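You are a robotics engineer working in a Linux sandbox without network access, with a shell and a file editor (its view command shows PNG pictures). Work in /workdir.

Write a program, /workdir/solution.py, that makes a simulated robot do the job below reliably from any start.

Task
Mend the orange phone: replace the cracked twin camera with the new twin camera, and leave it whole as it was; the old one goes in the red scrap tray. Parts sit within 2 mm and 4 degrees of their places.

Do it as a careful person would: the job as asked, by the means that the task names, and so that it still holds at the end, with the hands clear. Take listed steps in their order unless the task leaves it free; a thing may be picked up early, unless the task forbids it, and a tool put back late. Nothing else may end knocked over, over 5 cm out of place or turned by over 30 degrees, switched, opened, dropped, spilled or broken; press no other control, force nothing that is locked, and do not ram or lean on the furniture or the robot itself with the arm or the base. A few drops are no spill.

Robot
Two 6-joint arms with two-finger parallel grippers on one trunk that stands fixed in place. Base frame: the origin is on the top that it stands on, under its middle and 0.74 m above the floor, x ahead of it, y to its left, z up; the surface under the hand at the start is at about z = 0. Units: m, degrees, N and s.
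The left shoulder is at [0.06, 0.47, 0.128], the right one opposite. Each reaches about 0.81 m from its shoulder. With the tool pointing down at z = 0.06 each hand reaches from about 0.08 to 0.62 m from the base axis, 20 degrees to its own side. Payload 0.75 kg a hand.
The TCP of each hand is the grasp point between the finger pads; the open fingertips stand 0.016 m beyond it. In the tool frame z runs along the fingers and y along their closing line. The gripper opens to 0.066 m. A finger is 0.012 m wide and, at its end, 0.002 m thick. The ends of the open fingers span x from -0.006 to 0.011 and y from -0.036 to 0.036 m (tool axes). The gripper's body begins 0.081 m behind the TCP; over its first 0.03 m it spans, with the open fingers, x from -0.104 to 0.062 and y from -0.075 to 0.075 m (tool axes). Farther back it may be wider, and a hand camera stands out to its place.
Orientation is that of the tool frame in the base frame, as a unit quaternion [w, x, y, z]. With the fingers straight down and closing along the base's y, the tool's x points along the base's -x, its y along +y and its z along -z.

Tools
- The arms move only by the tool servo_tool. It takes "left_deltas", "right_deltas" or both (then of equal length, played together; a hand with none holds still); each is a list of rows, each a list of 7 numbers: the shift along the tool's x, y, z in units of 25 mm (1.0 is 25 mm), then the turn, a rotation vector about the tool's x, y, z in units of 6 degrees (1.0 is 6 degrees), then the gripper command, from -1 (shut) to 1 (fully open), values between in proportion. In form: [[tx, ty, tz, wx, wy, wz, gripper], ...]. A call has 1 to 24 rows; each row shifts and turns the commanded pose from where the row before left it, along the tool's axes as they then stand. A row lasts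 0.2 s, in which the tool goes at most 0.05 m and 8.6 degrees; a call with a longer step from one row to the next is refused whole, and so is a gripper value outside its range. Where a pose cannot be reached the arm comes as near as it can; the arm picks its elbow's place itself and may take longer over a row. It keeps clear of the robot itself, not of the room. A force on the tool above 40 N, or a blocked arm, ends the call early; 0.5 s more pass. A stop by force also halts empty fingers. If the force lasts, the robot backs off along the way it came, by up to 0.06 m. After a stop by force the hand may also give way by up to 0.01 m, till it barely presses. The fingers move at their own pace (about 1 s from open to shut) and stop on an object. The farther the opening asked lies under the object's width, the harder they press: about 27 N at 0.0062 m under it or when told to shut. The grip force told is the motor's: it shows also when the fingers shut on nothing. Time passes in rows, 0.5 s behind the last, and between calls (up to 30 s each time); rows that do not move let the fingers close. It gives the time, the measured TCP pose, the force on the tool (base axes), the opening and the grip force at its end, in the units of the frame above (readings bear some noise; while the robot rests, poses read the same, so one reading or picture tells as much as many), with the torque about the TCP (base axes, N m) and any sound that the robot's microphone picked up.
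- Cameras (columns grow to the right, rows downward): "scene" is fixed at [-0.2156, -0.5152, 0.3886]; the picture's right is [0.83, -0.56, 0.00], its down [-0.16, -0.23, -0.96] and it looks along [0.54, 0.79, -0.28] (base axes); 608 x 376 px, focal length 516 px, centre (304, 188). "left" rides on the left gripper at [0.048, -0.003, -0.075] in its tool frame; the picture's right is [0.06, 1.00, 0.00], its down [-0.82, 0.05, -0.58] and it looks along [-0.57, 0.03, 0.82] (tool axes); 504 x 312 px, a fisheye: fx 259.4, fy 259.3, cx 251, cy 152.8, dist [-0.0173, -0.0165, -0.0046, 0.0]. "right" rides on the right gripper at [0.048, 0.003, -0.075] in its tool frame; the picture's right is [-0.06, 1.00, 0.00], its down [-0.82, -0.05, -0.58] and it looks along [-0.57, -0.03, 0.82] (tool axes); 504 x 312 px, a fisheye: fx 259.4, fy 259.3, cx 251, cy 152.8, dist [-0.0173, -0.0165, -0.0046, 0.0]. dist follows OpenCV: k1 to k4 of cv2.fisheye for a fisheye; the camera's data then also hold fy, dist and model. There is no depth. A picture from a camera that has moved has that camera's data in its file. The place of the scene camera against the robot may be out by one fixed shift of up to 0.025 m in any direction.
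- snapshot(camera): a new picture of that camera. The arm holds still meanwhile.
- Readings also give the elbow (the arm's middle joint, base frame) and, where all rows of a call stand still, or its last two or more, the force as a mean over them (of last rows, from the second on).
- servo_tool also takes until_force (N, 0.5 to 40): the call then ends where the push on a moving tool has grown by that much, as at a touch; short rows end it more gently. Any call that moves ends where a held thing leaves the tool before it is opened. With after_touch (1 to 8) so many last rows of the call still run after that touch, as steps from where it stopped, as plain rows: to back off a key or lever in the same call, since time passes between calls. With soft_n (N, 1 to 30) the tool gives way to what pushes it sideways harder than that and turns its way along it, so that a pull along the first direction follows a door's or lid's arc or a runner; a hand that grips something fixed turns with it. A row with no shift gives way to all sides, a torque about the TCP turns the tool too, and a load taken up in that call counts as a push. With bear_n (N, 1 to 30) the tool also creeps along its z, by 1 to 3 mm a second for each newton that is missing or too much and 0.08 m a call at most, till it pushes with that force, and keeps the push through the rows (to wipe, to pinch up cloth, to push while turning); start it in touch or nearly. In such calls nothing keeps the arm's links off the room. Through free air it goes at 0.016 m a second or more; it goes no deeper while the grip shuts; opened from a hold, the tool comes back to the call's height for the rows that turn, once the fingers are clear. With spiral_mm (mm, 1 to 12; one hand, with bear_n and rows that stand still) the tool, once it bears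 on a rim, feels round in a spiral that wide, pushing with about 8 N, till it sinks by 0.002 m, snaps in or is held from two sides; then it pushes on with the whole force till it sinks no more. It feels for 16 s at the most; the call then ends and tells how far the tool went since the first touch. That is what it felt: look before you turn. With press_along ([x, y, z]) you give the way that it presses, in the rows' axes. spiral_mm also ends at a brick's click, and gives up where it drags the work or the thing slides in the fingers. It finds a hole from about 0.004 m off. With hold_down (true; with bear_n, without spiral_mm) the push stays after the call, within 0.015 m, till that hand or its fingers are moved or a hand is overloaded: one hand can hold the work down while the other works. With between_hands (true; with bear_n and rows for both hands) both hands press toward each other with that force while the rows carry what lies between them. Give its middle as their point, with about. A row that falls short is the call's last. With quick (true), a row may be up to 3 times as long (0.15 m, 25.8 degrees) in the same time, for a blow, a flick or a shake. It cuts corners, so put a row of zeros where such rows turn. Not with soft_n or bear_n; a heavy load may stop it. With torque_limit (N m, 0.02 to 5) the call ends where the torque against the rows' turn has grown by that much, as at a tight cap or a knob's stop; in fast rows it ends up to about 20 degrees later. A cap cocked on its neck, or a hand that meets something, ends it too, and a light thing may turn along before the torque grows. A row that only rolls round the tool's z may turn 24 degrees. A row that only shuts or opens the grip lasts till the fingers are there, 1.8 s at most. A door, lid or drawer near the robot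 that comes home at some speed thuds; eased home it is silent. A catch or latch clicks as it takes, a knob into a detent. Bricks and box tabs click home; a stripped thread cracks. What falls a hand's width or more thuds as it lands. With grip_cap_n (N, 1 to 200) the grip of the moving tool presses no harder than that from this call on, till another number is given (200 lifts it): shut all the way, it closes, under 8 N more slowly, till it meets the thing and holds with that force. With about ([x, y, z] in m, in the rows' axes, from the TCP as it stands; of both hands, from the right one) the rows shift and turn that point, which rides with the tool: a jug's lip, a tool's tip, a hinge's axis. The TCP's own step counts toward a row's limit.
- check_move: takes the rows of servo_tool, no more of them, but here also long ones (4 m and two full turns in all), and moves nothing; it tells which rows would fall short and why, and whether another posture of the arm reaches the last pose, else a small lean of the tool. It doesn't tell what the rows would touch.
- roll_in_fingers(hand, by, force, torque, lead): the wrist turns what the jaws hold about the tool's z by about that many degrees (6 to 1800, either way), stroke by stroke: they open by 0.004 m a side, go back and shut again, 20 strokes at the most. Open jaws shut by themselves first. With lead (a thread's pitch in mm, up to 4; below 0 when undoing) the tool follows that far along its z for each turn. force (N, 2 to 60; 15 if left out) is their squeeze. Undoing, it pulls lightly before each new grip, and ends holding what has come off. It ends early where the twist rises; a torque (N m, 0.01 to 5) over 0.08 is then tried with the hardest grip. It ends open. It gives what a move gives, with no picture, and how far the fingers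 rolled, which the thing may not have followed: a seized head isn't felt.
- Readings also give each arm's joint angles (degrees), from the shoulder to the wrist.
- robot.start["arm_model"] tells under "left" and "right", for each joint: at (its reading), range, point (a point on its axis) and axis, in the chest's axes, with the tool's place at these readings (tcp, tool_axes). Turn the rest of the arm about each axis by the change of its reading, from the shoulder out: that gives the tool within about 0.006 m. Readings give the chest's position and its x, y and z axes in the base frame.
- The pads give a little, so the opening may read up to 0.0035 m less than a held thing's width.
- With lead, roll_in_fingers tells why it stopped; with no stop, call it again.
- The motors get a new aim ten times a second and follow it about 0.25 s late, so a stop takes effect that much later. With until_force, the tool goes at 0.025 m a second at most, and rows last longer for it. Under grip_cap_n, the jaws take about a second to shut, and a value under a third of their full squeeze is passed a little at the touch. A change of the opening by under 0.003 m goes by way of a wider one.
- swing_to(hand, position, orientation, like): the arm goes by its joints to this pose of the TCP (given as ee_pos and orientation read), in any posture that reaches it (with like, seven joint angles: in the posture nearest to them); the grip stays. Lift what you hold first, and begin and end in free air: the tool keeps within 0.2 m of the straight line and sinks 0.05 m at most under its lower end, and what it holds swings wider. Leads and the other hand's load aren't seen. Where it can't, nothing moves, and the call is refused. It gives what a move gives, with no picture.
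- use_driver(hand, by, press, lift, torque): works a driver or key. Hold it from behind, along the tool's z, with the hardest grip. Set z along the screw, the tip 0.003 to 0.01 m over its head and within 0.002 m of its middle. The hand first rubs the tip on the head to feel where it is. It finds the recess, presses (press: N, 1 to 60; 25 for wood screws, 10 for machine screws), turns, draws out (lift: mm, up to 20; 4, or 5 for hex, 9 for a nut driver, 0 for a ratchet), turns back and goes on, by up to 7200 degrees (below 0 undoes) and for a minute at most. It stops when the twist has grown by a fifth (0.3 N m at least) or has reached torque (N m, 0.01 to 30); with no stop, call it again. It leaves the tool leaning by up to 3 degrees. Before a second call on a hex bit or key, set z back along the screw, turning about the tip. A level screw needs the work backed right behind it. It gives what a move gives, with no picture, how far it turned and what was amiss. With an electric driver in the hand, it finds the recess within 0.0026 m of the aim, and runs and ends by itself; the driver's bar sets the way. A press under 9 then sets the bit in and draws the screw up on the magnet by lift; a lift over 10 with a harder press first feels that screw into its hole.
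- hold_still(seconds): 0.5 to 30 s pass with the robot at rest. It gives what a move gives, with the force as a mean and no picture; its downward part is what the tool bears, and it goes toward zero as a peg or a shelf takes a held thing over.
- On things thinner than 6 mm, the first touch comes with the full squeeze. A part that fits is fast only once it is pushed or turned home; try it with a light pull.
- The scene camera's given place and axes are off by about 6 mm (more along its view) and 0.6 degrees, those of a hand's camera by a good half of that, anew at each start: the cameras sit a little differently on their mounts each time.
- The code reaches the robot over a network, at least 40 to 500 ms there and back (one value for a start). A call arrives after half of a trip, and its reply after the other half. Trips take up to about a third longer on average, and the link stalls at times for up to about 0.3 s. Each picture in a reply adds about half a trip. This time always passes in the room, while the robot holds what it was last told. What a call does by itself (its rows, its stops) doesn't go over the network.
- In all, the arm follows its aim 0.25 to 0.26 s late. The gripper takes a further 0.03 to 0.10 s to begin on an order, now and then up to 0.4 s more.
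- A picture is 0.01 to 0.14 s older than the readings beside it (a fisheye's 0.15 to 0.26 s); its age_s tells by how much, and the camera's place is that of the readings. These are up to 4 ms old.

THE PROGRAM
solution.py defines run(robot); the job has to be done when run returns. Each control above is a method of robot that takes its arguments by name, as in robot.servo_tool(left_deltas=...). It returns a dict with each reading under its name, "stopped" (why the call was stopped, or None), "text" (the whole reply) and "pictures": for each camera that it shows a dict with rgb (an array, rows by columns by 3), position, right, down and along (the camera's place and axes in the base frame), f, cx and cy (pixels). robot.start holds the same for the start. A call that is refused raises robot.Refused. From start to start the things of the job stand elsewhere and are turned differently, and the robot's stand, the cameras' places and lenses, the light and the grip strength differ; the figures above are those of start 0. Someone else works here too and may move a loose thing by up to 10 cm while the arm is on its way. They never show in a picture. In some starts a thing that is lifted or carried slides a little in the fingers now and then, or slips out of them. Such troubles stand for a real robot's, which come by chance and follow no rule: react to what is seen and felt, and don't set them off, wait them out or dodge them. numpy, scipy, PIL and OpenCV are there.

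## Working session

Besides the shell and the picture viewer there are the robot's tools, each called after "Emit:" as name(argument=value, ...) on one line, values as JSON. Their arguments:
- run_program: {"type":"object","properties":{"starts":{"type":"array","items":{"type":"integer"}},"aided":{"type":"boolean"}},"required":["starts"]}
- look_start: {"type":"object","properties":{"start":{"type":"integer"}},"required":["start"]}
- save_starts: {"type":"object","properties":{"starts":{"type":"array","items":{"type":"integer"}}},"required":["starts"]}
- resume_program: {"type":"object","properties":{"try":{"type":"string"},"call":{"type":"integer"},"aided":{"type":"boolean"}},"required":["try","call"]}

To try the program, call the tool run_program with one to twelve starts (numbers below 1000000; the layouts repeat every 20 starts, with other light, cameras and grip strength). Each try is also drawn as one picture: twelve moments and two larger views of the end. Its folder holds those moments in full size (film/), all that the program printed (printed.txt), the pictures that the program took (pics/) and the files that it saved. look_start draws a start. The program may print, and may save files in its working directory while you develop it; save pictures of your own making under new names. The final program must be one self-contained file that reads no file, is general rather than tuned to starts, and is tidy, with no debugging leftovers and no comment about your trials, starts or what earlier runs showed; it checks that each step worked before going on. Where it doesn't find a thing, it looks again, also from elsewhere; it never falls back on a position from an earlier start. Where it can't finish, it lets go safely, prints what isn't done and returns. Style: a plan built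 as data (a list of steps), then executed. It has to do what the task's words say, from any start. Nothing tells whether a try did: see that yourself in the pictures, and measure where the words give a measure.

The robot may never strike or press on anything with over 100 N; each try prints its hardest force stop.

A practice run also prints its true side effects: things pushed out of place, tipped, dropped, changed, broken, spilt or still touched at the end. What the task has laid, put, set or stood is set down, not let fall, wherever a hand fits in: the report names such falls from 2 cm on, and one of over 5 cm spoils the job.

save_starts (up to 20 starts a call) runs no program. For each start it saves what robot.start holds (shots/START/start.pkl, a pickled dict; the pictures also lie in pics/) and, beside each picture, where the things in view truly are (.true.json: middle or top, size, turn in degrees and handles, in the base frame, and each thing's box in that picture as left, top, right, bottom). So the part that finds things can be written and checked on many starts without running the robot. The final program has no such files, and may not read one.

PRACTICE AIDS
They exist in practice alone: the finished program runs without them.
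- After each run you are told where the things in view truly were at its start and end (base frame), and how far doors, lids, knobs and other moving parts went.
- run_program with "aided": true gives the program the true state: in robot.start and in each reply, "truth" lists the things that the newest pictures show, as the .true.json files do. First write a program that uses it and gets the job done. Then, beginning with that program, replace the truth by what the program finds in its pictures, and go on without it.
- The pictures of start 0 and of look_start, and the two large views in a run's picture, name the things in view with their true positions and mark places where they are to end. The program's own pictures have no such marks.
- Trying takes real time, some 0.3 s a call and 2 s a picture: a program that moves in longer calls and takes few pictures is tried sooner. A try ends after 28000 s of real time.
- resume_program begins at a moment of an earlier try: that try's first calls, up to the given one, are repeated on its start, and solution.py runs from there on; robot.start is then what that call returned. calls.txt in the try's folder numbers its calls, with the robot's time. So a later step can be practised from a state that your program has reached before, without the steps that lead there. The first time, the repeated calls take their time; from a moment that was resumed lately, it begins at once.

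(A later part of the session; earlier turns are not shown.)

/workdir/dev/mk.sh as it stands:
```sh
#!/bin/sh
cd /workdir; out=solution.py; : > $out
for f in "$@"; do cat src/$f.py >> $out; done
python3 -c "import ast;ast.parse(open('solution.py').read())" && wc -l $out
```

```bash
cd /workdir; cat src/a_geom.py src/c_arm.py src/d_shapes.py
```

```text
"""Mend the orange phone: cover off, bracket off, cracked camera to the scrap tray, new camera in, all back on.

The left hand does the work. Its camera measures each thing by fitting the thing's outline to the picture, so
that the fingers are aimed by what is seen rather than by the joints' readings. PLAN, at the end, lists the steps.
Lengths are in metres and angles in radians unless said otherwise.
"""
from collections import namedtuple
from itertools import repeat

import cv2
import numpy as np
from scipy.optimize import least_squares
from scipy.spatial.transform import Rotation

inv = np.linalg.inv
norm = np.linalg.norm
MM = 0.001


# ---------------------------------------------------------------- poses

def pose(position=(0, 0, 0), turn=(0, 0, 0)):
    """4 x 4 pose from a position and a rotation vector or matrix."""
    T = np.eye(4)
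    turn = np.asarray(turn, float)
    T[:3, :3] = turn if turn.ndim == 2 else Rotation.from_rotvec(turn).as_matrix()
    T[:3, 3] = position
    return T


def flat(x, y, z=0.0, yaw=0.0):
    """Pose of a thing that lies level."""
    return pose((x, y, z), (0, 0, yaw))


def raised(T, dz):
    return pose((0, 0, dz)) @ T


def twist(T):
    """Position and rotation vector of a pose."""
    return np.r_[T[:3, 3], Rotation.from_matrix(T[:3, :3]).as_rotvec()]


def gap(A, B):
    """Shift and turn from pose A to pose B, in the axes that both are given in."""
    return np.r_[B[:3, 3] - A[:3, 3], Rotation.from_matrix(B[:3, :3] @ A[:3, :3].T).as_rotvec()]


def nudged(T, step):
    """Pose T, shifted and turned about its own origin by a step as gap gives it."""
    return pose(T[:3, 3] + step[:3], Rotation.from_rotvec(step[3:]).as_matrix() @ T[:3, :3])


def apply(T, points):
    return np.asarray(points) @ T[:3, :3].T + T[:3, 3]


def yaw_of(T):
    return np.arctan2(T[1, 0], T[0, 0])


def levelled(T, z):
    return flat(T[0, 3], T[1, 3], z, yaw_of(T))


def level_grid(centre, count, step):
    """Points of a level square grid, count steps each way from its centre."""
    i, j = np.mgrid[-count:count + 1, -count:count + 1] * step
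    return centre + np.stack([i, j, 0 * i], -1)


def squared(matrix):
    """The rotation nearest to a matrix."""
    u, _, v = np.linalg.svd(matrix)
    return u @ v


def read_pose(reply, side):
    w, x, y, z = reply[side + '_orientation']
    return pose(reply[side + '_ee_pos'], Rotation.from_quat([x, y, z, w]).as_matrix())


def doubt(sideways, height, tilt, yaw):
    """Six tolerances from four, given in mm and degrees."""
    return np.r_[np.array([sideways, sideways, height]) * MM, np.radians([tilt, tilt, yaw])]


FINGERS_DOWN = pose(turn=(0, np.pi, 0))


# ---------------------------------------------------------------- the arm

JOINTS = [0, 1, 3, 4, 5, 6]
FULL_OPENING = 0.066
ROW_UNITS = np.repeat([0.025, np.radians(6)], 3)
MOST_ROWS = 24


class Trouble(Exception):
    """A step did not come out as it should."""


class Chain:
    """Kinematics of one arm."""

    def __init__(self, start, side):
        model, chest = start['arm_model'][side], np.array(start['chest position'])
        self.zero = np.radians(model['at'])[JOINTS]
        self.pivots = np.array(model['point'])[JOINTS] + chest
        self.axes = np.array(model['axis'])[JOINTS]
        self.axes /= norm(self.axes, axis=1, keepdims=True)
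        self.tool = pose(model['tcp'] + chest, squared(np.array(model['tool_axes']).T))

    def forward(self, q):
        """The tool's pose and the Jacobian."""
        T, axes, pivots = np.eye(4), [], []
        turns = Rotation.from_rotvec(self.axes * (q - self.zero)[:, None]).as_matrix()
        for axis, pivot, turn in zip(self.axes, self.pivots, turns):
            axes.append(T[:3, :3] @ axis)
            pivots.append(apply(T, pivot))
            T = T @ pose(pivot - turn @ pivot, turn)
        T = T @ self.tool
        return T, np.hstack([np.cross(axes, T[:3, 3] - np.array(pivots)), axes]).T

    def solve(self, target, q):
        for _ in range(40):
            T, J = self.forward(q)
            miss = gap(T, target)
            if np.abs(miss).max() < 1e-6:
                break
            step = np.linalg.solve(J.T @ J + 1e-6 * np.eye(6), J.T @ miss)
            q = q + step * min(1, 0.3 / np.abs(step).max())
        return q


class Arm:
    """One arm. Its pose is the reading, put right by the joints' zero errors.

    A joint stays put while its command lies within a band round it, so commands are set beyond that band.
    The band is learnt as the arm moves.
    """

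    SCATTER = np.radians([0.06, 0.08, 0.09, 0.11, 0.13, 0.13])
    LEAST = np.radians([-170, -21, 10, -170, -100, -170])    # the upper arm may not lean far back, nor stretch out
    SHOULDER = np.eye(6)[1]

    def __init__(self, robot, side):
        self.robot, self.side = robot, side
        self.chain = Chain(robot.start, side)
        self.shoulder = self.chain.pivots[0, :2]
        self.opening = FULL_OPENING
        self.zero_errors = np.zeros(6)
        self.middle = np.radians([0, -0.65, 0.05, 0.1, 0, 0])
        self.half = np.radians([0.15, 1.05, 0.38, 0.22, 0.2, 0.18])
        self.kick = np.radians([[0.15, 0.25, 0.2, 0.28, 0.25, 0.25]] * 2)
        self.sounds = ''
        self.read(robot.start)
        self.aim = read_pose(robot.start, side)

    def read(self, reply):
        self.reply = reply
        rough = np.radians(reply[self.side + '_joint angles'])[JOINTS]
        self.q = self.chain.solve(read_pose(reply, self.side), rough) + self.zero_errors
        self.pose = self.chain.forward(self.q)[0]
        self.width = reply[self.side + '_width']

    def command(self, q, side=0):
        """The command that brings the joints to q from that side. The shoulder's band grows with its load."""
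        load = np.radians(norm(self.chain.forward(q)[0][:2, 3] - self.shoulder) - 0.45) * self.SHOULDER
        return q + self.middle - 2.3 * load + side * (self.half + 1.7 * load)

    def play(self, commands):
        """Send a row for each set of joint commands, and more where a step is too long."""
        aims = [self.aim]
        for q in commands:
            last = aims[-1]
            step = gap(last, self.chain.forward(q - self.zero_errors)[0])
            count = int(max(norm(step[:3]) / 0.045, norm(step[3:]) / 0.14)) + 1
            aims += [nudged(last, step * (k + 1) / count) for k in range(count)]
        for first in range(1, len(aims), MOST_ROWS):
            batch = aims[first:first + MOST_ROWS]
            rows = [(twist(inv(a) @ b) / ROW_UNITS).tolist() + [2 * self.opening / FULL_OPENING - 1]
                    for a, b in zip([self.aim] + batch, batch)]
            self.read(self.robot.servo_tool(**{self.side + '_deltas': rows}))
            self.sounds += ' ' + str(self.reply.get('heard') or '')
            self.aim = batch[-1]
            if self.reply['stopped']:
                self.aim = read_pose(self.reply, self.side)
                raise Trouble(self.reply['stopped'])

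    def grip(self, opening):
        """Move the fingers, with every joint in the middle of its band."""
        self.opening = opening
        self.play([self.command(self.q)] * 2)

    def move(self, target, pace=0.025):
        """Go along a straight line, pace metres a row, and slow down at the end."""
        path, step = [self.q], gap(self.pose, target)
        count = int(max(norm(step[:3]) / pace, norm(step[3:]) / 0.11)) + 1
        for share in np.r_[1:count, count - 0.4, count - 0.1, count] / count:
            path.append(self.chain.solve(nudged(self.pose, step * share), path[-1]))
        strained = path[-1] < np.minimum(self.LEAST, self.q - 0.01)
        if strained.any() or norm(gap(self.chain.forward(path[-1])[0], target)) > MM:
            raise Trouble('a pose is out of reach')
        commands, trail, side = [], self.q, np.zeros(6)
        for q in path[1:]:
            going = np.abs(q - trail) > self.SCATTER
            side, trail = np.where(going, np.sign(q - trail), side), np.where(going, q, trail)
            commands.append(self.command(q, side))
        self.play(commands)
        short = np.clip(path[-1] - self.q, -0.012, 0.012)
        self.middle = self.middle + 0.35 * short
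        self.half = np.clip(self.half + 0.12 * side * short, np.radians(0.1), np.radians(2))

    def dip(self, depth, pace=0.0012):
        """Go down (or up) a few millimetres by the shoulder alone, which keeps the tool steadiest sideways."""
        turn = self.SHOULDER * -depth / self.chain.forward(self.q)[1][2, 1]
        count = int(abs(depth) / pace) + 1
        self.play([self.command(self.q + turn * k / count, np.sign(turn)) for k in range(count + 1)])

    def settle(self, target, slack, carried=np.eye(4), floor=None, tries=24):
        """Tap single joints till the carried frame lies within the slack of the target (3 shifts, 3 turns).

        With a floor, the sideways miss is judged where a dip would bring that frame down to this height.
        """
        for left in range(tries, -1, -1):
            here, J = self.pose @ carried, self.chain.forward(self.q)[1]
            J[:3] += np.cross(J[3:].T, here[:3, 3] - self.pose[:3, 3]).T
            miss = gap(here, target)
            if floor is not None:
                drift = J[:2, 1] / J[2, 1]
                miss[:2] += drift * (here[2, 3] - floor)
                J[:2] -= np.outer(drift, J[2])
            miss, J = miss / slack, J / np.array(slack)[:, None]
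            if np.abs(miss).max() <= 1 or not left:
                return np.abs(miss).max() <= 1
            if left % 8 == 0 and np.abs(miss[3:]).max() > 1.5:
                self.move(target @ inv(carried), pace=0.004)
                continue
            options = []
            for choice in range(1, 64):
                used = [j for j in range(6) if choice >> j & 1]
                step, sway = np.zeros(6), (J[:, used] ** 2).sum(0)
                step[used] = np.linalg.solve(J[:, used].T @ J[:, used] + np.diag(0.003 * sway), J[:, used].T @ miss)
                cost = ((J @ step - miss) ** 2).sum() + sway @ (self.SCATTER[used] ** 2 + (0.25 * step[used]) ** 2)
                options.append((cost, choice, step))
            self.tap(min(options)[2])

    def tap(self, step):
        """Turn joints by small steps with a short kick beyond their bands."""
        before, side = self.q, np.sign(step)
        way = (side > 0).astype(int), np.arange(6)
        kick = side * self.kick[way] + np.clip(step, -0.006, 0.006)
        self.play([self.command(before + step, side) + kick, self.command(before + step)])
        short = step - (self.q - before)
        self.kick[way] = np.clip(self.kick[way] + side * np.clip(0.6 * short, -0.002, 0.002), -0.004, 0.016)
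        strayed = (side == 0) & (np.abs(short) > 1.5 * self.SCATTER)
        self.middle = self.middle + 0.5 * short * strayed


# ---------------------------------------------------------------- the things, in mm, x along the phone

GREY, PINK, DEEP_RED, ORANGE, MAT_GREEN = (0.03, 0.04), (0.31, 0.1), (0.78, -0.07), (0.69, -0.71), (-0.25, -0.07)


def disc(x, y, r):
    return x, y, r, r, r


BASE_PLATE = (0, 0, 95.05, 65.05, 8.7)
JAWS = [(-0.3, b * 51.2, 44.7, 8.2, 1) for b in SIDES]
HOLDER_EDGES = ([(BASE_PLATE, 12.1, None, NOT_GREEN, 3.5, lambda p: np.abs(p[:, 1]) > 56),
                 (BASE_PLATE, 12.1, None, MAUVE, 3.5, lambda p: np.abs(p[:, 1]) <= 56)]
                + [(jaw, 20.8, None, -WARM, 3) for jaw in JAWS]
                + [(disc(a * 82.9, b * 53.95, 4), 13.7, 13.7, BRIGHT, 2.5) for a, b in CORNERS])
JAW_ENDS = [(jaw, 20.8, 20.8, -WARM, 1.2, lambda p: np.abs(p[:, 0]) > 44.2) for jaw in JAWS]
HOLDER_BLOCKS = ([(BASE_PLATE, 0, 12), ((0, 0, 81, 40, 11), 12, 20.5), ((0, 78, 10, 17, 1), 5, 25)]
                 + [(jaw, 12, 20.8) for jaw in JAWS])
INNER_EDGES = ([((-24.4, 0, 32.6, 31, 0), 22, 22, BRIGHT, 3, lambda p: np.abs(p[:, 1] + 20) > 6),    # battery label
                ((-20.2, -20, 42.3, 4.4, 0), 22.3, 22.3, WARM, 3, lambda p: p[:, 0] < 20),           # ribbon
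                ((47, 0, 10.1, 17.15, 0), 20.3, 20.3, WARM, 2)]                                      # camera pocket
               + [(disc(47 + a * 20, b * 27, 1.8), 20.7, 20.7, WARM, 1.4) for a, b in CORNERS])
HOLDER = Shape(HOLDER_EDGES, HOLDER_BLOCKS)
PHONE = Shape(HOLDER_EDGES + JAW_ENDS + INNER_EDGES, HOLDER_BLOCKS, enough=0.6)

LID, KNOB = (0, 0, 78, 37, 9.2), disc(-3.9, 0, 16.8)
COVER = Shape(
    edges=[(LID, 1.5, 1.5, WARM, 3), ((47.1, 0, 13.3, 20.4, 3.6), 5.6, 1.5, -WARM, 2.5),
           (KNOB, 17.3, None, -WARM, 2.5)],
    blocks=[(LID, 0, 1.5), ((47.1, 0, 12.5, 19.6, 3.6), 1.5, 5.6), (KNOB, 1.5, 17.3)], hue=ORANGE, period=2 * np.pi)

SHEET = (0, 0, 24, 31, 4.3)
HOLES = [(disc(0, b * 7, 5.07), 5.5, 6, -BRIGHT, 1.5) for b in SIDES]
BRACKET_BLOCKS = [(SHEET, 0, 1), ((0, 0, 11, 18, 2), 1, 5.4)]
BRACKET = Shape([(SHEET, 1, 1, BRIGHT, 2)] + HOLES, BRACKET_BLOCKS, GREY,
                marks=Shape(HOLES, BRACKET_BLOCKS, enough=0.47))

BODY = (0, 0, 7.95, 15, 1.9)
CAMERAS = {name: Shape([(BODY, 6, 6, (-BRIGHT, WARM, -RED), 1)], [(BODY, 0, 6)], GREY, Face(cracked), enough=0.45)
           for name, cracked in (('cracked camera', True), ('new camera', False))}
SUNK_CAMERA = Shape([(BODY, 6, 1.2, (BRIGHT, WARM), 1)], [(BODY, 0, 6)], GREY, enough=0.45)

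SLAB, RIM = (0, 0, 35, 40, 3), (0, 0, 42.5, 55, 8)
REST = Shape([(SLAB, 7, 0, NOT_GREEN, 2.5)], [(SLAB, 0, 7), (BODY, 7, 15)], PINK)
TRAY = Shape([(RIM, 22, None, RED, 3)], [(RIM, 0, 4)], DEEP_RED)
```

```bash
cd /workdir; cat src/b_see.py
```

```text
# ---------------------------------------------------------------- pictures and outlines

BRIGHT = np.array([1, 1, 1]) / 3
WARM = np.array([0.7, 0, -0.7])
RED = np.array([0.7, -0.7, 0])
NOT_GREEN = np.array([1, -2, 1.0])
MAUVE = np.array([0.7, -2, 1.3])

SIDES = (1, -1)
CORNERS = [(a, b) for a in SIDES for b in SIDES]

Fit = namedtuple('Fit', 'place share count spread')


def rounded(box, z, spacing):
    """Points and outward normals round a level box (x, y, half x, half y, corner radius)."""
    cx, cy, hx, hy, r = box
    points, normals = [], []
    for axis, half, span in ((0, hx, hy - r), (1, hy, hx - r)):
        count = int(round(2 * span / spacing))
        for side in (1, -1):
            for t in (np.arange(count) + 0.5) / max(count, 1) * 2 - 1:
                points.append(np.roll([side * half, t * span], axis))
                normals.append(np.roll([side, 0], axis))
    count = 4 * int(round(r * np.pi / 2 / spacing))
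    for angle in (np.arange(count) + 0.5) / max(count, 1) * 2 * np.pi:
        n = np.array([np.cos(angle), np.sin(angle)])
        points.append(n * r + np.sign(n) * [hx - r, hy - r])
        normals.append(n)
    count = len(points)
    return np.c_[np.array(points) + [cx, cy], np.full(count, z)], np.c_[np.array(normals), np.zeros(count)]


def outside(points, box):
    """Signed distance of points from a level box, seen from above."""
    cx, cy, hx, hy, r = box
    q = np.abs(points[..., :2] - [cx, cy]) - [hx - r, hy - r]
    return norm(np.maximum(q, 0), axis=-1) + np.minimum(q.max(-1), 0) - r


class Shape:
    """The edges by which a thing is known, and the blocks with which it hides things. All in mm.

    An edge is (box, top, foot, tints, spacing, keep). Its inside has more of a tint than its outside.
    Where the edge faces the camera, it shows at the height of its foot; without a foot it is left out there.
    A block is (box, foot, top). The edges look the same after a turn by period.
    A thing counts as seen if it has its hue and more than the share enough of its edges is found; the same
    goes for its marks, a shape of the edges that tell it from others. A thing with a face is searched for by that.
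    """

    def __init__(self, edges, blocks, hue=None, face=None, marks=None, period=np.pi, enough=0.7):
        parts = []
        for box, top, foot, tints, spacing, *keep in edges:
            p, n = rounded(box, top, spacing)
            if keep:
                wanted = keep[0](p)
                p, n = p[wanted], n[wanted]
            parts.append((p * MM, n, np.full(len(p), np.nan if foot is None else foot * MM),
                          np.tile(np.resize(tints, (3, 3)), (len(p), 1, 1)), np.full(len(p), len(parts))))
        self.points, self.normals, self.feet, self.tints, self.groups = map(np.concatenate, zip(*parts))
        self.blocks = [(np.array(box) * MM, foot * MM, top * MM) for box, foot, top in blocks]
        self.border = self.points[self.groups == 0]
        self.radius = norm(self.border[:, :2], axis=1).max()
        self.top = max(top for _, _, top in self.blocks)
        self.hue, self.face, self.marks, self.period, self.enough = hue, face, marks, period, enough

    def distance(self, place, points):
        """How far points lie beside the thing, seen from above."""
        return np.min([outside(apply(inv(place), points), box) for box, _, _ in self.blocks], axis=0)

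    def hides(self, points, eye, margin):
        hidden = np.zeros(len(points), bool)
        for box, foot, top in self.blocks:
            for z in np.linspace(foot, top, 2 + int((top - foot) / 0.004)):
                share = (z - points[:, 2]) / (eye[2] - points[:, 2])
                crossing = points + share[:, None] * (eye - points)
                hidden |= (top > points[:, 2] + 0.5 * MM) & (share > 0) & (outside(crossing, box) < margin)
        return hidden

    def outline(self, place, eye, others=()):
        """Points, normals, tangents and tints of the edges in sight. others: shapes and their places on this thing."""
        own = apply(inv(place), eye)
        points = self.points.copy()
        facing = ((own - points) * self.normals).sum(1) > 0
        points[facing, 2] = self.feet[facing]
        seen = ~np.isnan(points[:, 2]) & ~self.hides(self.points, own, 0.5 * MM)
        for shape, there in others:
            seen &= ~shape.hides(apply(inv(there), np.nan_to_num(points)), apply(inv(there), own), 1.2 * MM)
        normals = self.normals[seen]
        return points[seen], normals, np.cross([0, 0, 1], normals), self.tints[seen]


class Face:
    """The top of a twin camera: plain dark grey, with two violet lenses. A cracked lens shows white."""

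    POINTS = MM * np.array(
        [(r * np.cos(a), r * np.sin(a) + b * 7, 6) for r in (2.5, 5.8) for b in SIDES for a in np.arange(8) * np.pi / 4]
        + [(a * 6, b * 13, 6) for a, b in CORNERS])    # eight on each lens, then those on the body

    def __init__(self, cracked):
        self.cracked = cracked

    def likeness(self, tones):
        """From 0 to 1. tones: those at the points, along the first axis; NaN where hidden."""
        tone = np.median(tones[16:], axis=0)
        dark_grey = (np.abs(tone[..., 0] - 3.65) < 0.65) & (norm(tone[..., 1:] - 0.05, axis=-1) < 0.19)
        contrasts = tones - tone
        plain = np.exp(-((contrasts[16:] / [0.4, 0.09, 0.07]) ** 2).sum(-1)).mean(0)
        lenses = contrasts[:16].reshape(2, 8, *tone.shape)
        white = np.clip(lenses[..., 0] / 0.5 - 1, 0, 1).mean(1)
        violet = np.clip(lenses[..., 1:].sum(-1) / 0.1, 0, 1).mean(1) * (1 - white)
        marks = (white * violet[::-1]).max(0) if self.cracked else violet.prod(0)
        return np.nan_to_num(dark_grey * plain * np.sqrt(marks))


# Corners of a finger's outline in the tool frame, y from its pad: outer edge (2), tip (2), inner edge.
FINGER = np.array([[14.92, 18.67, -22.75], [7.65, 1.6, 15], [9.5, 0, 15.4], [-2.4, -0.05, 15.45], [-26, 6.5, -49]]) * MM
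TIP = np.array([2.6, 0, 15.4]) * MM


class Fingers:
    """The outline of both fingers at one opening."""

    def __init__(self, opening):
        self.opening = opening

    def corners(self, side):
        return (FINGER + [0, self.opening / 2, 0]) * [1, side, 1]

    def outline(self, *_):
        parts = []
        for side in (1, -1):
            c = self.corners(side)
            for a, out, count in ((0, (1, side, 0.3), 30), (2, (0, -side, 0), 14), (3, (0.3, -side, 0), 40)):
                edge = c[a + 1] - c[a]
                points = c[a] + np.linspace(0.2 if a == 2 else 0.1, 0.88, count)[:, None] * edge
                parts.append((points, np.tile(out, (count, 1)), np.tile(edge / norm(edge), (count, 1)),
                              np.tile(-BRIGHT, (count, 1, 1))))
        return tuple(map(np.concatenate, zip(*parts)))


class Picture:
    """A picture of the hand's fisheye camera, taken from the given pose."""

    DIRECTIONS = 24

    def __init__(self, data, camera):
        self.camera = camera
        self.focal = np.array([data['f'], data['fy']])
        self.centre = np.array([data['cx'], data['cy']])
        self.bend = np.r_[np.array(data['dist'])[::-1], 1]
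        self.rgb = cv2.GaussianBlur(np.float32(data['rgb']), (0, 0), 0.7)
        lit = np.uint8(data['rgb'].max(-1) > 5)
        self.rgb *= 130 / np.percentile(self.rgb.mean(-1)[lit > 0], 75)
        lit = cv2.morphologyEx(lit, cv2.MORPH_CLOSE, np.ones((15, 15), np.uint8))
        self.clear = cv2.erode(lit, np.ones((7, 7), np.uint8), borderValue=0)

    def project(self, place, points):
        points = apply(inv(self.camera) @ place, points)
        r = np.hypot(points[..., 0], points[..., 1]) + 1e-12
        angle = np.minimum(np.arctan2(r, points[..., 2]), 1.35)
        return self.centre + self.focal * points[..., :2] * (angle * np.polyval(self.bend, angle ** 2) / r)[..., None]

    def mask_fingers(self, tool, opening):
        for side in (1, -1):
            c = Fingers(opening).corners(side)
            wing = [0, side * 0.08, 0]
            ring = np.array([c[0] + wing + [0.01, 0, 0], c[0], c[1], c[3], c[4] + (c[4] - c[3]) * 0.15,
                             c[4] + wing + [0, 0, -0.03]])
            line = np.vstack([np.linspace(a, b, 12) for a, b in zip(ring, np.roll(ring, -1, 0))])
            polygon = np.int32(np.round(self.project(tool, line)))
            cv2.fillPoly(self.clear, [polygon], 0)
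            cv2.polylines(self.clear, [polygon], True, 0, 5)

    def sample(self, pixels):
        return cv2.remap(self.rgb, np.float32(pixels), None, cv2.INTER_CUBIC)

    def shows(self, pixels):
        return cv2.remap(self.clear, np.float32(pixels), None, cv2.INTER_NEAREST) > 0

    def tones(self, pixels):
        """Logarithms of the brightness, and of red and of blue over green; NaN where the view is hidden."""
        tones = np.log(np.maximum(self.sample(pixels), 5)) @ np.float32([BRIGHT, [1, -1, 0], [0, -1, 1]]).T
        return np.where(self.shows(pixels)[..., None], tones, np.nan)

    def hues(self, pixels):
        return self.tones(pixels)[..., 1:]

    def likeness(self, face, place):
        return float(face.likeness(self.tones(self.project(place, face.POINTS[None]))[0]))

    def has_hue(self, shape, place):
        if shape.hue is None:
            return True
        pixels = self.project(place, np.array([shape.border * [k, k, 1] for k in (0.45, 0.6, 0.75)]))
        seen = self.shows(pixels)
        if not seen.any():
            return False
        misses = self.hues(pixels)[seen] - np.outer([0.75, 1, 1.25, 1.5], shape.hue)[:, None]    # pale to vivid
        return any(norm(np.median(miss, axis=0)) < 0.22 and np.median(norm(miss, axis=1)) < 0.35 for miss in misses)

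    def has_marks(self, shape, place):
        marks = shape.marks
        return marks is None or self.fit(marks, place, doubt(0.05, 0.05, 0.05, 0.05), 2).share > marks.enough

    def edges(self, place, outline, reach):
        """For each outline point in view: the nearest fitting edge within reach pixels, and its strength."""
        points, normals, tangents, tints = outline
        at = self.project(place, points)
        along = self.project(place, points + tangents * 1e-4) - at
        along /= norm(along, axis=1, keepdims=True) + 1e-12
        across = along[:, ::-1] * [1, -1]
        across *= np.sign((across * (self.project(place, points + normals * 1e-4) - at)).sum(1))[:, None]
        steps = np.arange(-reach - 1, reach + 1.01, 0.25)
        line = at[:, None] + steps[:, None] * across[:, None]
        profile = sum(self.sample(line + k * along[:, None]) for k in (-1, 0, 1)) @ tints.transpose(0, 2, 1) / 3
        slope, steps = (profile[:, :-4] - profile[:, 4:]).max(-1), steps[2:-2]
        peaks = (slope[:, 1:-1] >= slope[:, :-2]) & (slope[:, 1:-1] > slope[:, 2:])
        merit = np.where(peaks, slope[:, 1:-1] / (1 + (steps[1:-1] / reach) ** 2), -1)
        best, row = merit.argmax(1) + 1, np.arange(len(points))
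        a, b, c = (slope[row, best + k] for k in (-1, 0, 1))
        offset = steps[best] + 0.125 * (a - c) / np.minimum(a - 2 * b + c, -1e-6) * (merit.max(1) > 0)
        found = at + offset[:, None] * across
        view = self.shows(at[None])[0]
        strength = np.where(self.shows(found[None])[0] & (merit.max(1) > 0), b, 0)
        return points[view], found[view], across[view], strength[view]

    def fit(self, shape, prior, doubt, reach, others=()):
        """Fit a shape to edges within reach pixels. doubt is how far it may lie from the prior, in its own axes."""
        place, pull = prior, np.diag(1 / np.array(doubt) ** 2)
        for reach in [reach] + [r for r in (14, 10, 6, 4, 2.5) if r < reach] + [2]:
            outline = shape.outline(place, self.camera[:3, 3], others)
            if len(outline[0]) < 8 or self.shows(self.project(place, outline[0])[None]).sum() < 8:
                return Fit(prior, 0.0, 0, inv(pull))
            points, found, across, strength = self.edges(place, outline, reach)
            trust = np.clip((strength - 2) / 6, 0, 1)
            moves = points + 1e-5 * np.array([np.tile(axis, (len(points), 1)) for axis in np.eye(3)]
                                             + [np.cross(axis, points) for axis in np.eye(3)])
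            for width in (reach / 2, reach / 4, reach / 6, reach / 6):
                at = self.project(place, points)
                miss = ((at - found) * across).sum(1)
                slopes = ((self.project(place, moves) - at) * across).sum(2) / 1e-5
                weighted = slopes * trust / (1 + (miss / width) ** 2) ** 2 / 0.6 ** 2
                spread = inv(weighted @ slopes.T + pull)
                step = -spread @ (weighted @ miss + pull @ twist(inv(prior) @ place))
                place = place @ pose(step[:3], step[3:])
        good = (np.abs(miss) < 0.8) & (strength > 3.5)
        return Fit(place, good.mean(), int(good.sum()), spread)

    def candidates(self, shape, centre, radius, count=6):
        """The level places within radius of a point at which the picture looks most like the shape."""
        step = max(shape.radius / 30, norm(centre - self.camera[:3, 3]) / 200, radius / 130)
        rim, inner = int(shape.radius / step) + 2, int(radius / step) + 1
        size = 2 * inner + 1
        grid = level_grid(centre, inner + rim, step)

        def windows(maps, turn, points):
            cells = np.round(apply(turn, points) / step).astype(int) + rim
            return [image[i:i + size, j:j + size] for image, (i, j, _) in zip(maps, cells)]

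        def by_face(turn):
            return shape.face.likeness(np.array(windows(repeat(tones), turn, shape.face.POINTS)))

        def by_edges(turn):
            normals = apply(turn, shape.normals[::2])
            ways = np.round(np.arctan2(normals[:, 1], normals[:, 0]) / (2 * np.pi) * self.DIRECTIONS).astype(int)
            maps = [answers[group][way % self.DIRECTIONS] for group, way in zip(shape.groups[::2], ways)]
            return sum(windows(maps, turn, shape.points[::2]))

        if shape.face:
            tones = self.tones(self.project(np.eye(4), grid + [0, 0, shape.top]))
        else:
            answers = [self.edge_maps(grid + [0, 0, shape.points[k, 2]], shape.tints[k])
                       for k in np.unique(shape.groups, return_index=True)[1]]
        best, best_yaw = np.zeros((2, size, size), np.float32)
        for yaw in np.arange(0, shape.period, 1.5 * step / shape.radius):
            score = (by_face if shape.face else by_edges)(flat(0, 0, 0, yaw))
            best_yaw[score > best] = yaw
            best = np.maximum(best, score)
        peaks = np.argwhere((best > 0) & (best == cv2.dilate(best, np.ones((9, 9), np.uint8))))
        peaks = peaks[np.argsort(-best[tuple(peaks.T)])[:count]]
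        return [flat(*grid[i + rim, j + rim], best_yaw[i, j]) for i, j in peaks]

    def edge_maps(self, grid, tints):
        """For each direction of an outward normal: how well each point of a level grid suits such an edge."""
        pixels = self.project(np.eye(4), grid)
        image, seen = np.float32(self.sample(pixels) @ tints.T), self.shows(pixels)
        gx, gy = (cv2.Sobel(image, cv2.CV_32F, k, 1 - k) / 8 for k in (0, 1))
        size, maps = np.hypot(gx, gy) + 1e-6, []
        for angle in np.arange(self.DIRECTIONS) * 2 * np.pi / self.DIRECTIONS:
            agreement = np.clip(-(gx * np.cos(angle) + gy * np.sin(angle)) / size, 0, 1) ** 8
            answer = np.where(seen, (agreement * size / (size + 4)).max(-1), 0.2)
            maps.append(cv2.blur(cv2.dilate(np.float32(answer), np.ones((3, 3), np.uint8)), (3, 3)))
        return maps


def camera_mount(data, tool, opening):
    """The camera's pose in the tool frame, put right by how the open fingers show, and how well they fit."""
    given = pose(data['position'], squared(np.array([data['right'], data['down'], data['along']]).T))
    picture = Picture(data, inv(tool) @ given)
    fingers = Fingers(opening)
    fits = [picture.fit(fingers, pose(shift), doubt(4, 4, 0.35, 0.35), 14)
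            for shift in np.vstack([np.zeros(3), np.eye(3), -np.eye(3)]) * 5 * MM]
    best = max(fits, key=lambda fit: fit.share)
    best = picture.fit(fingers, pose(best.place[:3, 3]), doubt(4, 4, 0.35, 0.35), 4)
    return inv(best.place) @ picture.camera, best.share
```

```bash
cd /workdir; dev/mk.sh a_geom b_see c_arm d_shapes e_job; awk 'length>120' solution.py | wc -l; grep -nE "open\(|truth|np\.load|pickle|imwrite|imread|\.save|import os|TODO|debug" solution.py; grep -n "print(" solution.py; python3 -m pyflakes solution.py 2>&1 | head; cp solution.py old/final_v1.py
```

```text
1183 solution.py
0
1167:            print('%s: %s' % (title, trouble))
1181:            print('NOT DONE:', '; '.join(title for title, _, _ in PLAN[number:]))
1183:        print('done:', step[0])
python3.13: No module named pyflakes
```

Emit:
run_program(starts=[100], aided=false)

```text
start 100: the program ran to its end; ended at 197 s after 157 calls; force stops 0; side effects: none; picture: runs/033_start100/film.png
truly, at the start (base frame, m): new twin camera middle [0.19, 0.245, 0.019], turned -65.0 degrees; orange phone cover middle [0.35, 0.1, 0.031], turned -90.0 degrees; cracked twin camera middle [0.397, 0.1, 0.022], turned -90.0 degrees; scrap top [0.31, -0.055, 0.004], turned -90.0 degrees; red scrap tray middle [0.31, -0.055, 0.011], turned -90.0 degrees; camera rest middle [0.19, 0.245, 0.008], turned -65.0 degrees; camera leaflet middle [0.576, 0.083, 0.133], turned -89.0 degrees; rubber keypad middle [0.27, -0.288, 0.017], turned -90.0 degrees; front shell middle [0.395, -0.288, 0.019], turned -90.0 degrees; front parts board middle [0.35, -0.335, 0.008], turned -90.0 degrees; small display middle [0.27, -0.382, 0.017], turned -90.0 degrees; logic board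 middle [0.395, -0.382, 0.017], turned -90.0 degrees
truly, at the end (base frame, m): new twin camera middle [0.397, 0.1, 0.022], turned -90.0 degrees; camera bracket middle [0.397, 0.1, 0.024], turned -90.0 degrees; orange phone cover middle [0.35, 0.1, 0.031], turned -90.0 degrees; cracked twin camera middle [0.301, -0.038, 0.008], turned -90.0 degrees; scrap top [0.31, -0.055, 0.004], turned -90.0 degrees; camera rest middle [0.19, 0.245, 0.008], turned -65.0 degrees; small display middle [0.27, -0.382, 0.017], turned -90.0 degrees; logic board middle [0.395, -0.382, 0.017], turned -90.0 degrees; front parts board middle [0.35, -0.335, 0.008], turned -90.0 degrees; rubber keypad middle [0.27, -0.288, 0.017], turned -90.0 degrees; front shell middle [0.395, -0.288, 0.019], turned -90.0 degrees; red scrap tray middle [0.31, -0.055, 0.011], turned -90.0 degrees; keypad phone leaflet middle [0.609, -0.52, 0.133], turned -90.0 degrees; slim battery middle [0.27, -0.647, 0.018], turned -90.0 degrees; camera leaflet middle [0.576, 0.083, 0.133], turned -89.0 degrees; rear parts board middle [0.35, -0.705, 0.008], turned -90.0 degrees
done: move the right hand out of the way
done: check the hand camera
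done: find the things
done: take the cover off
done: take the bracket off
done: put the cracked camera in the scrap tray
done: put the new camera in
done: put the bracket back
done: put the cover back
done: clear the hand away
```

```bash
cd /workdir; cmp solution.py old/final_v1.py && echo same; ls runs | tail -3
```

```text
same
032_start93
032_start94
033_start100
```

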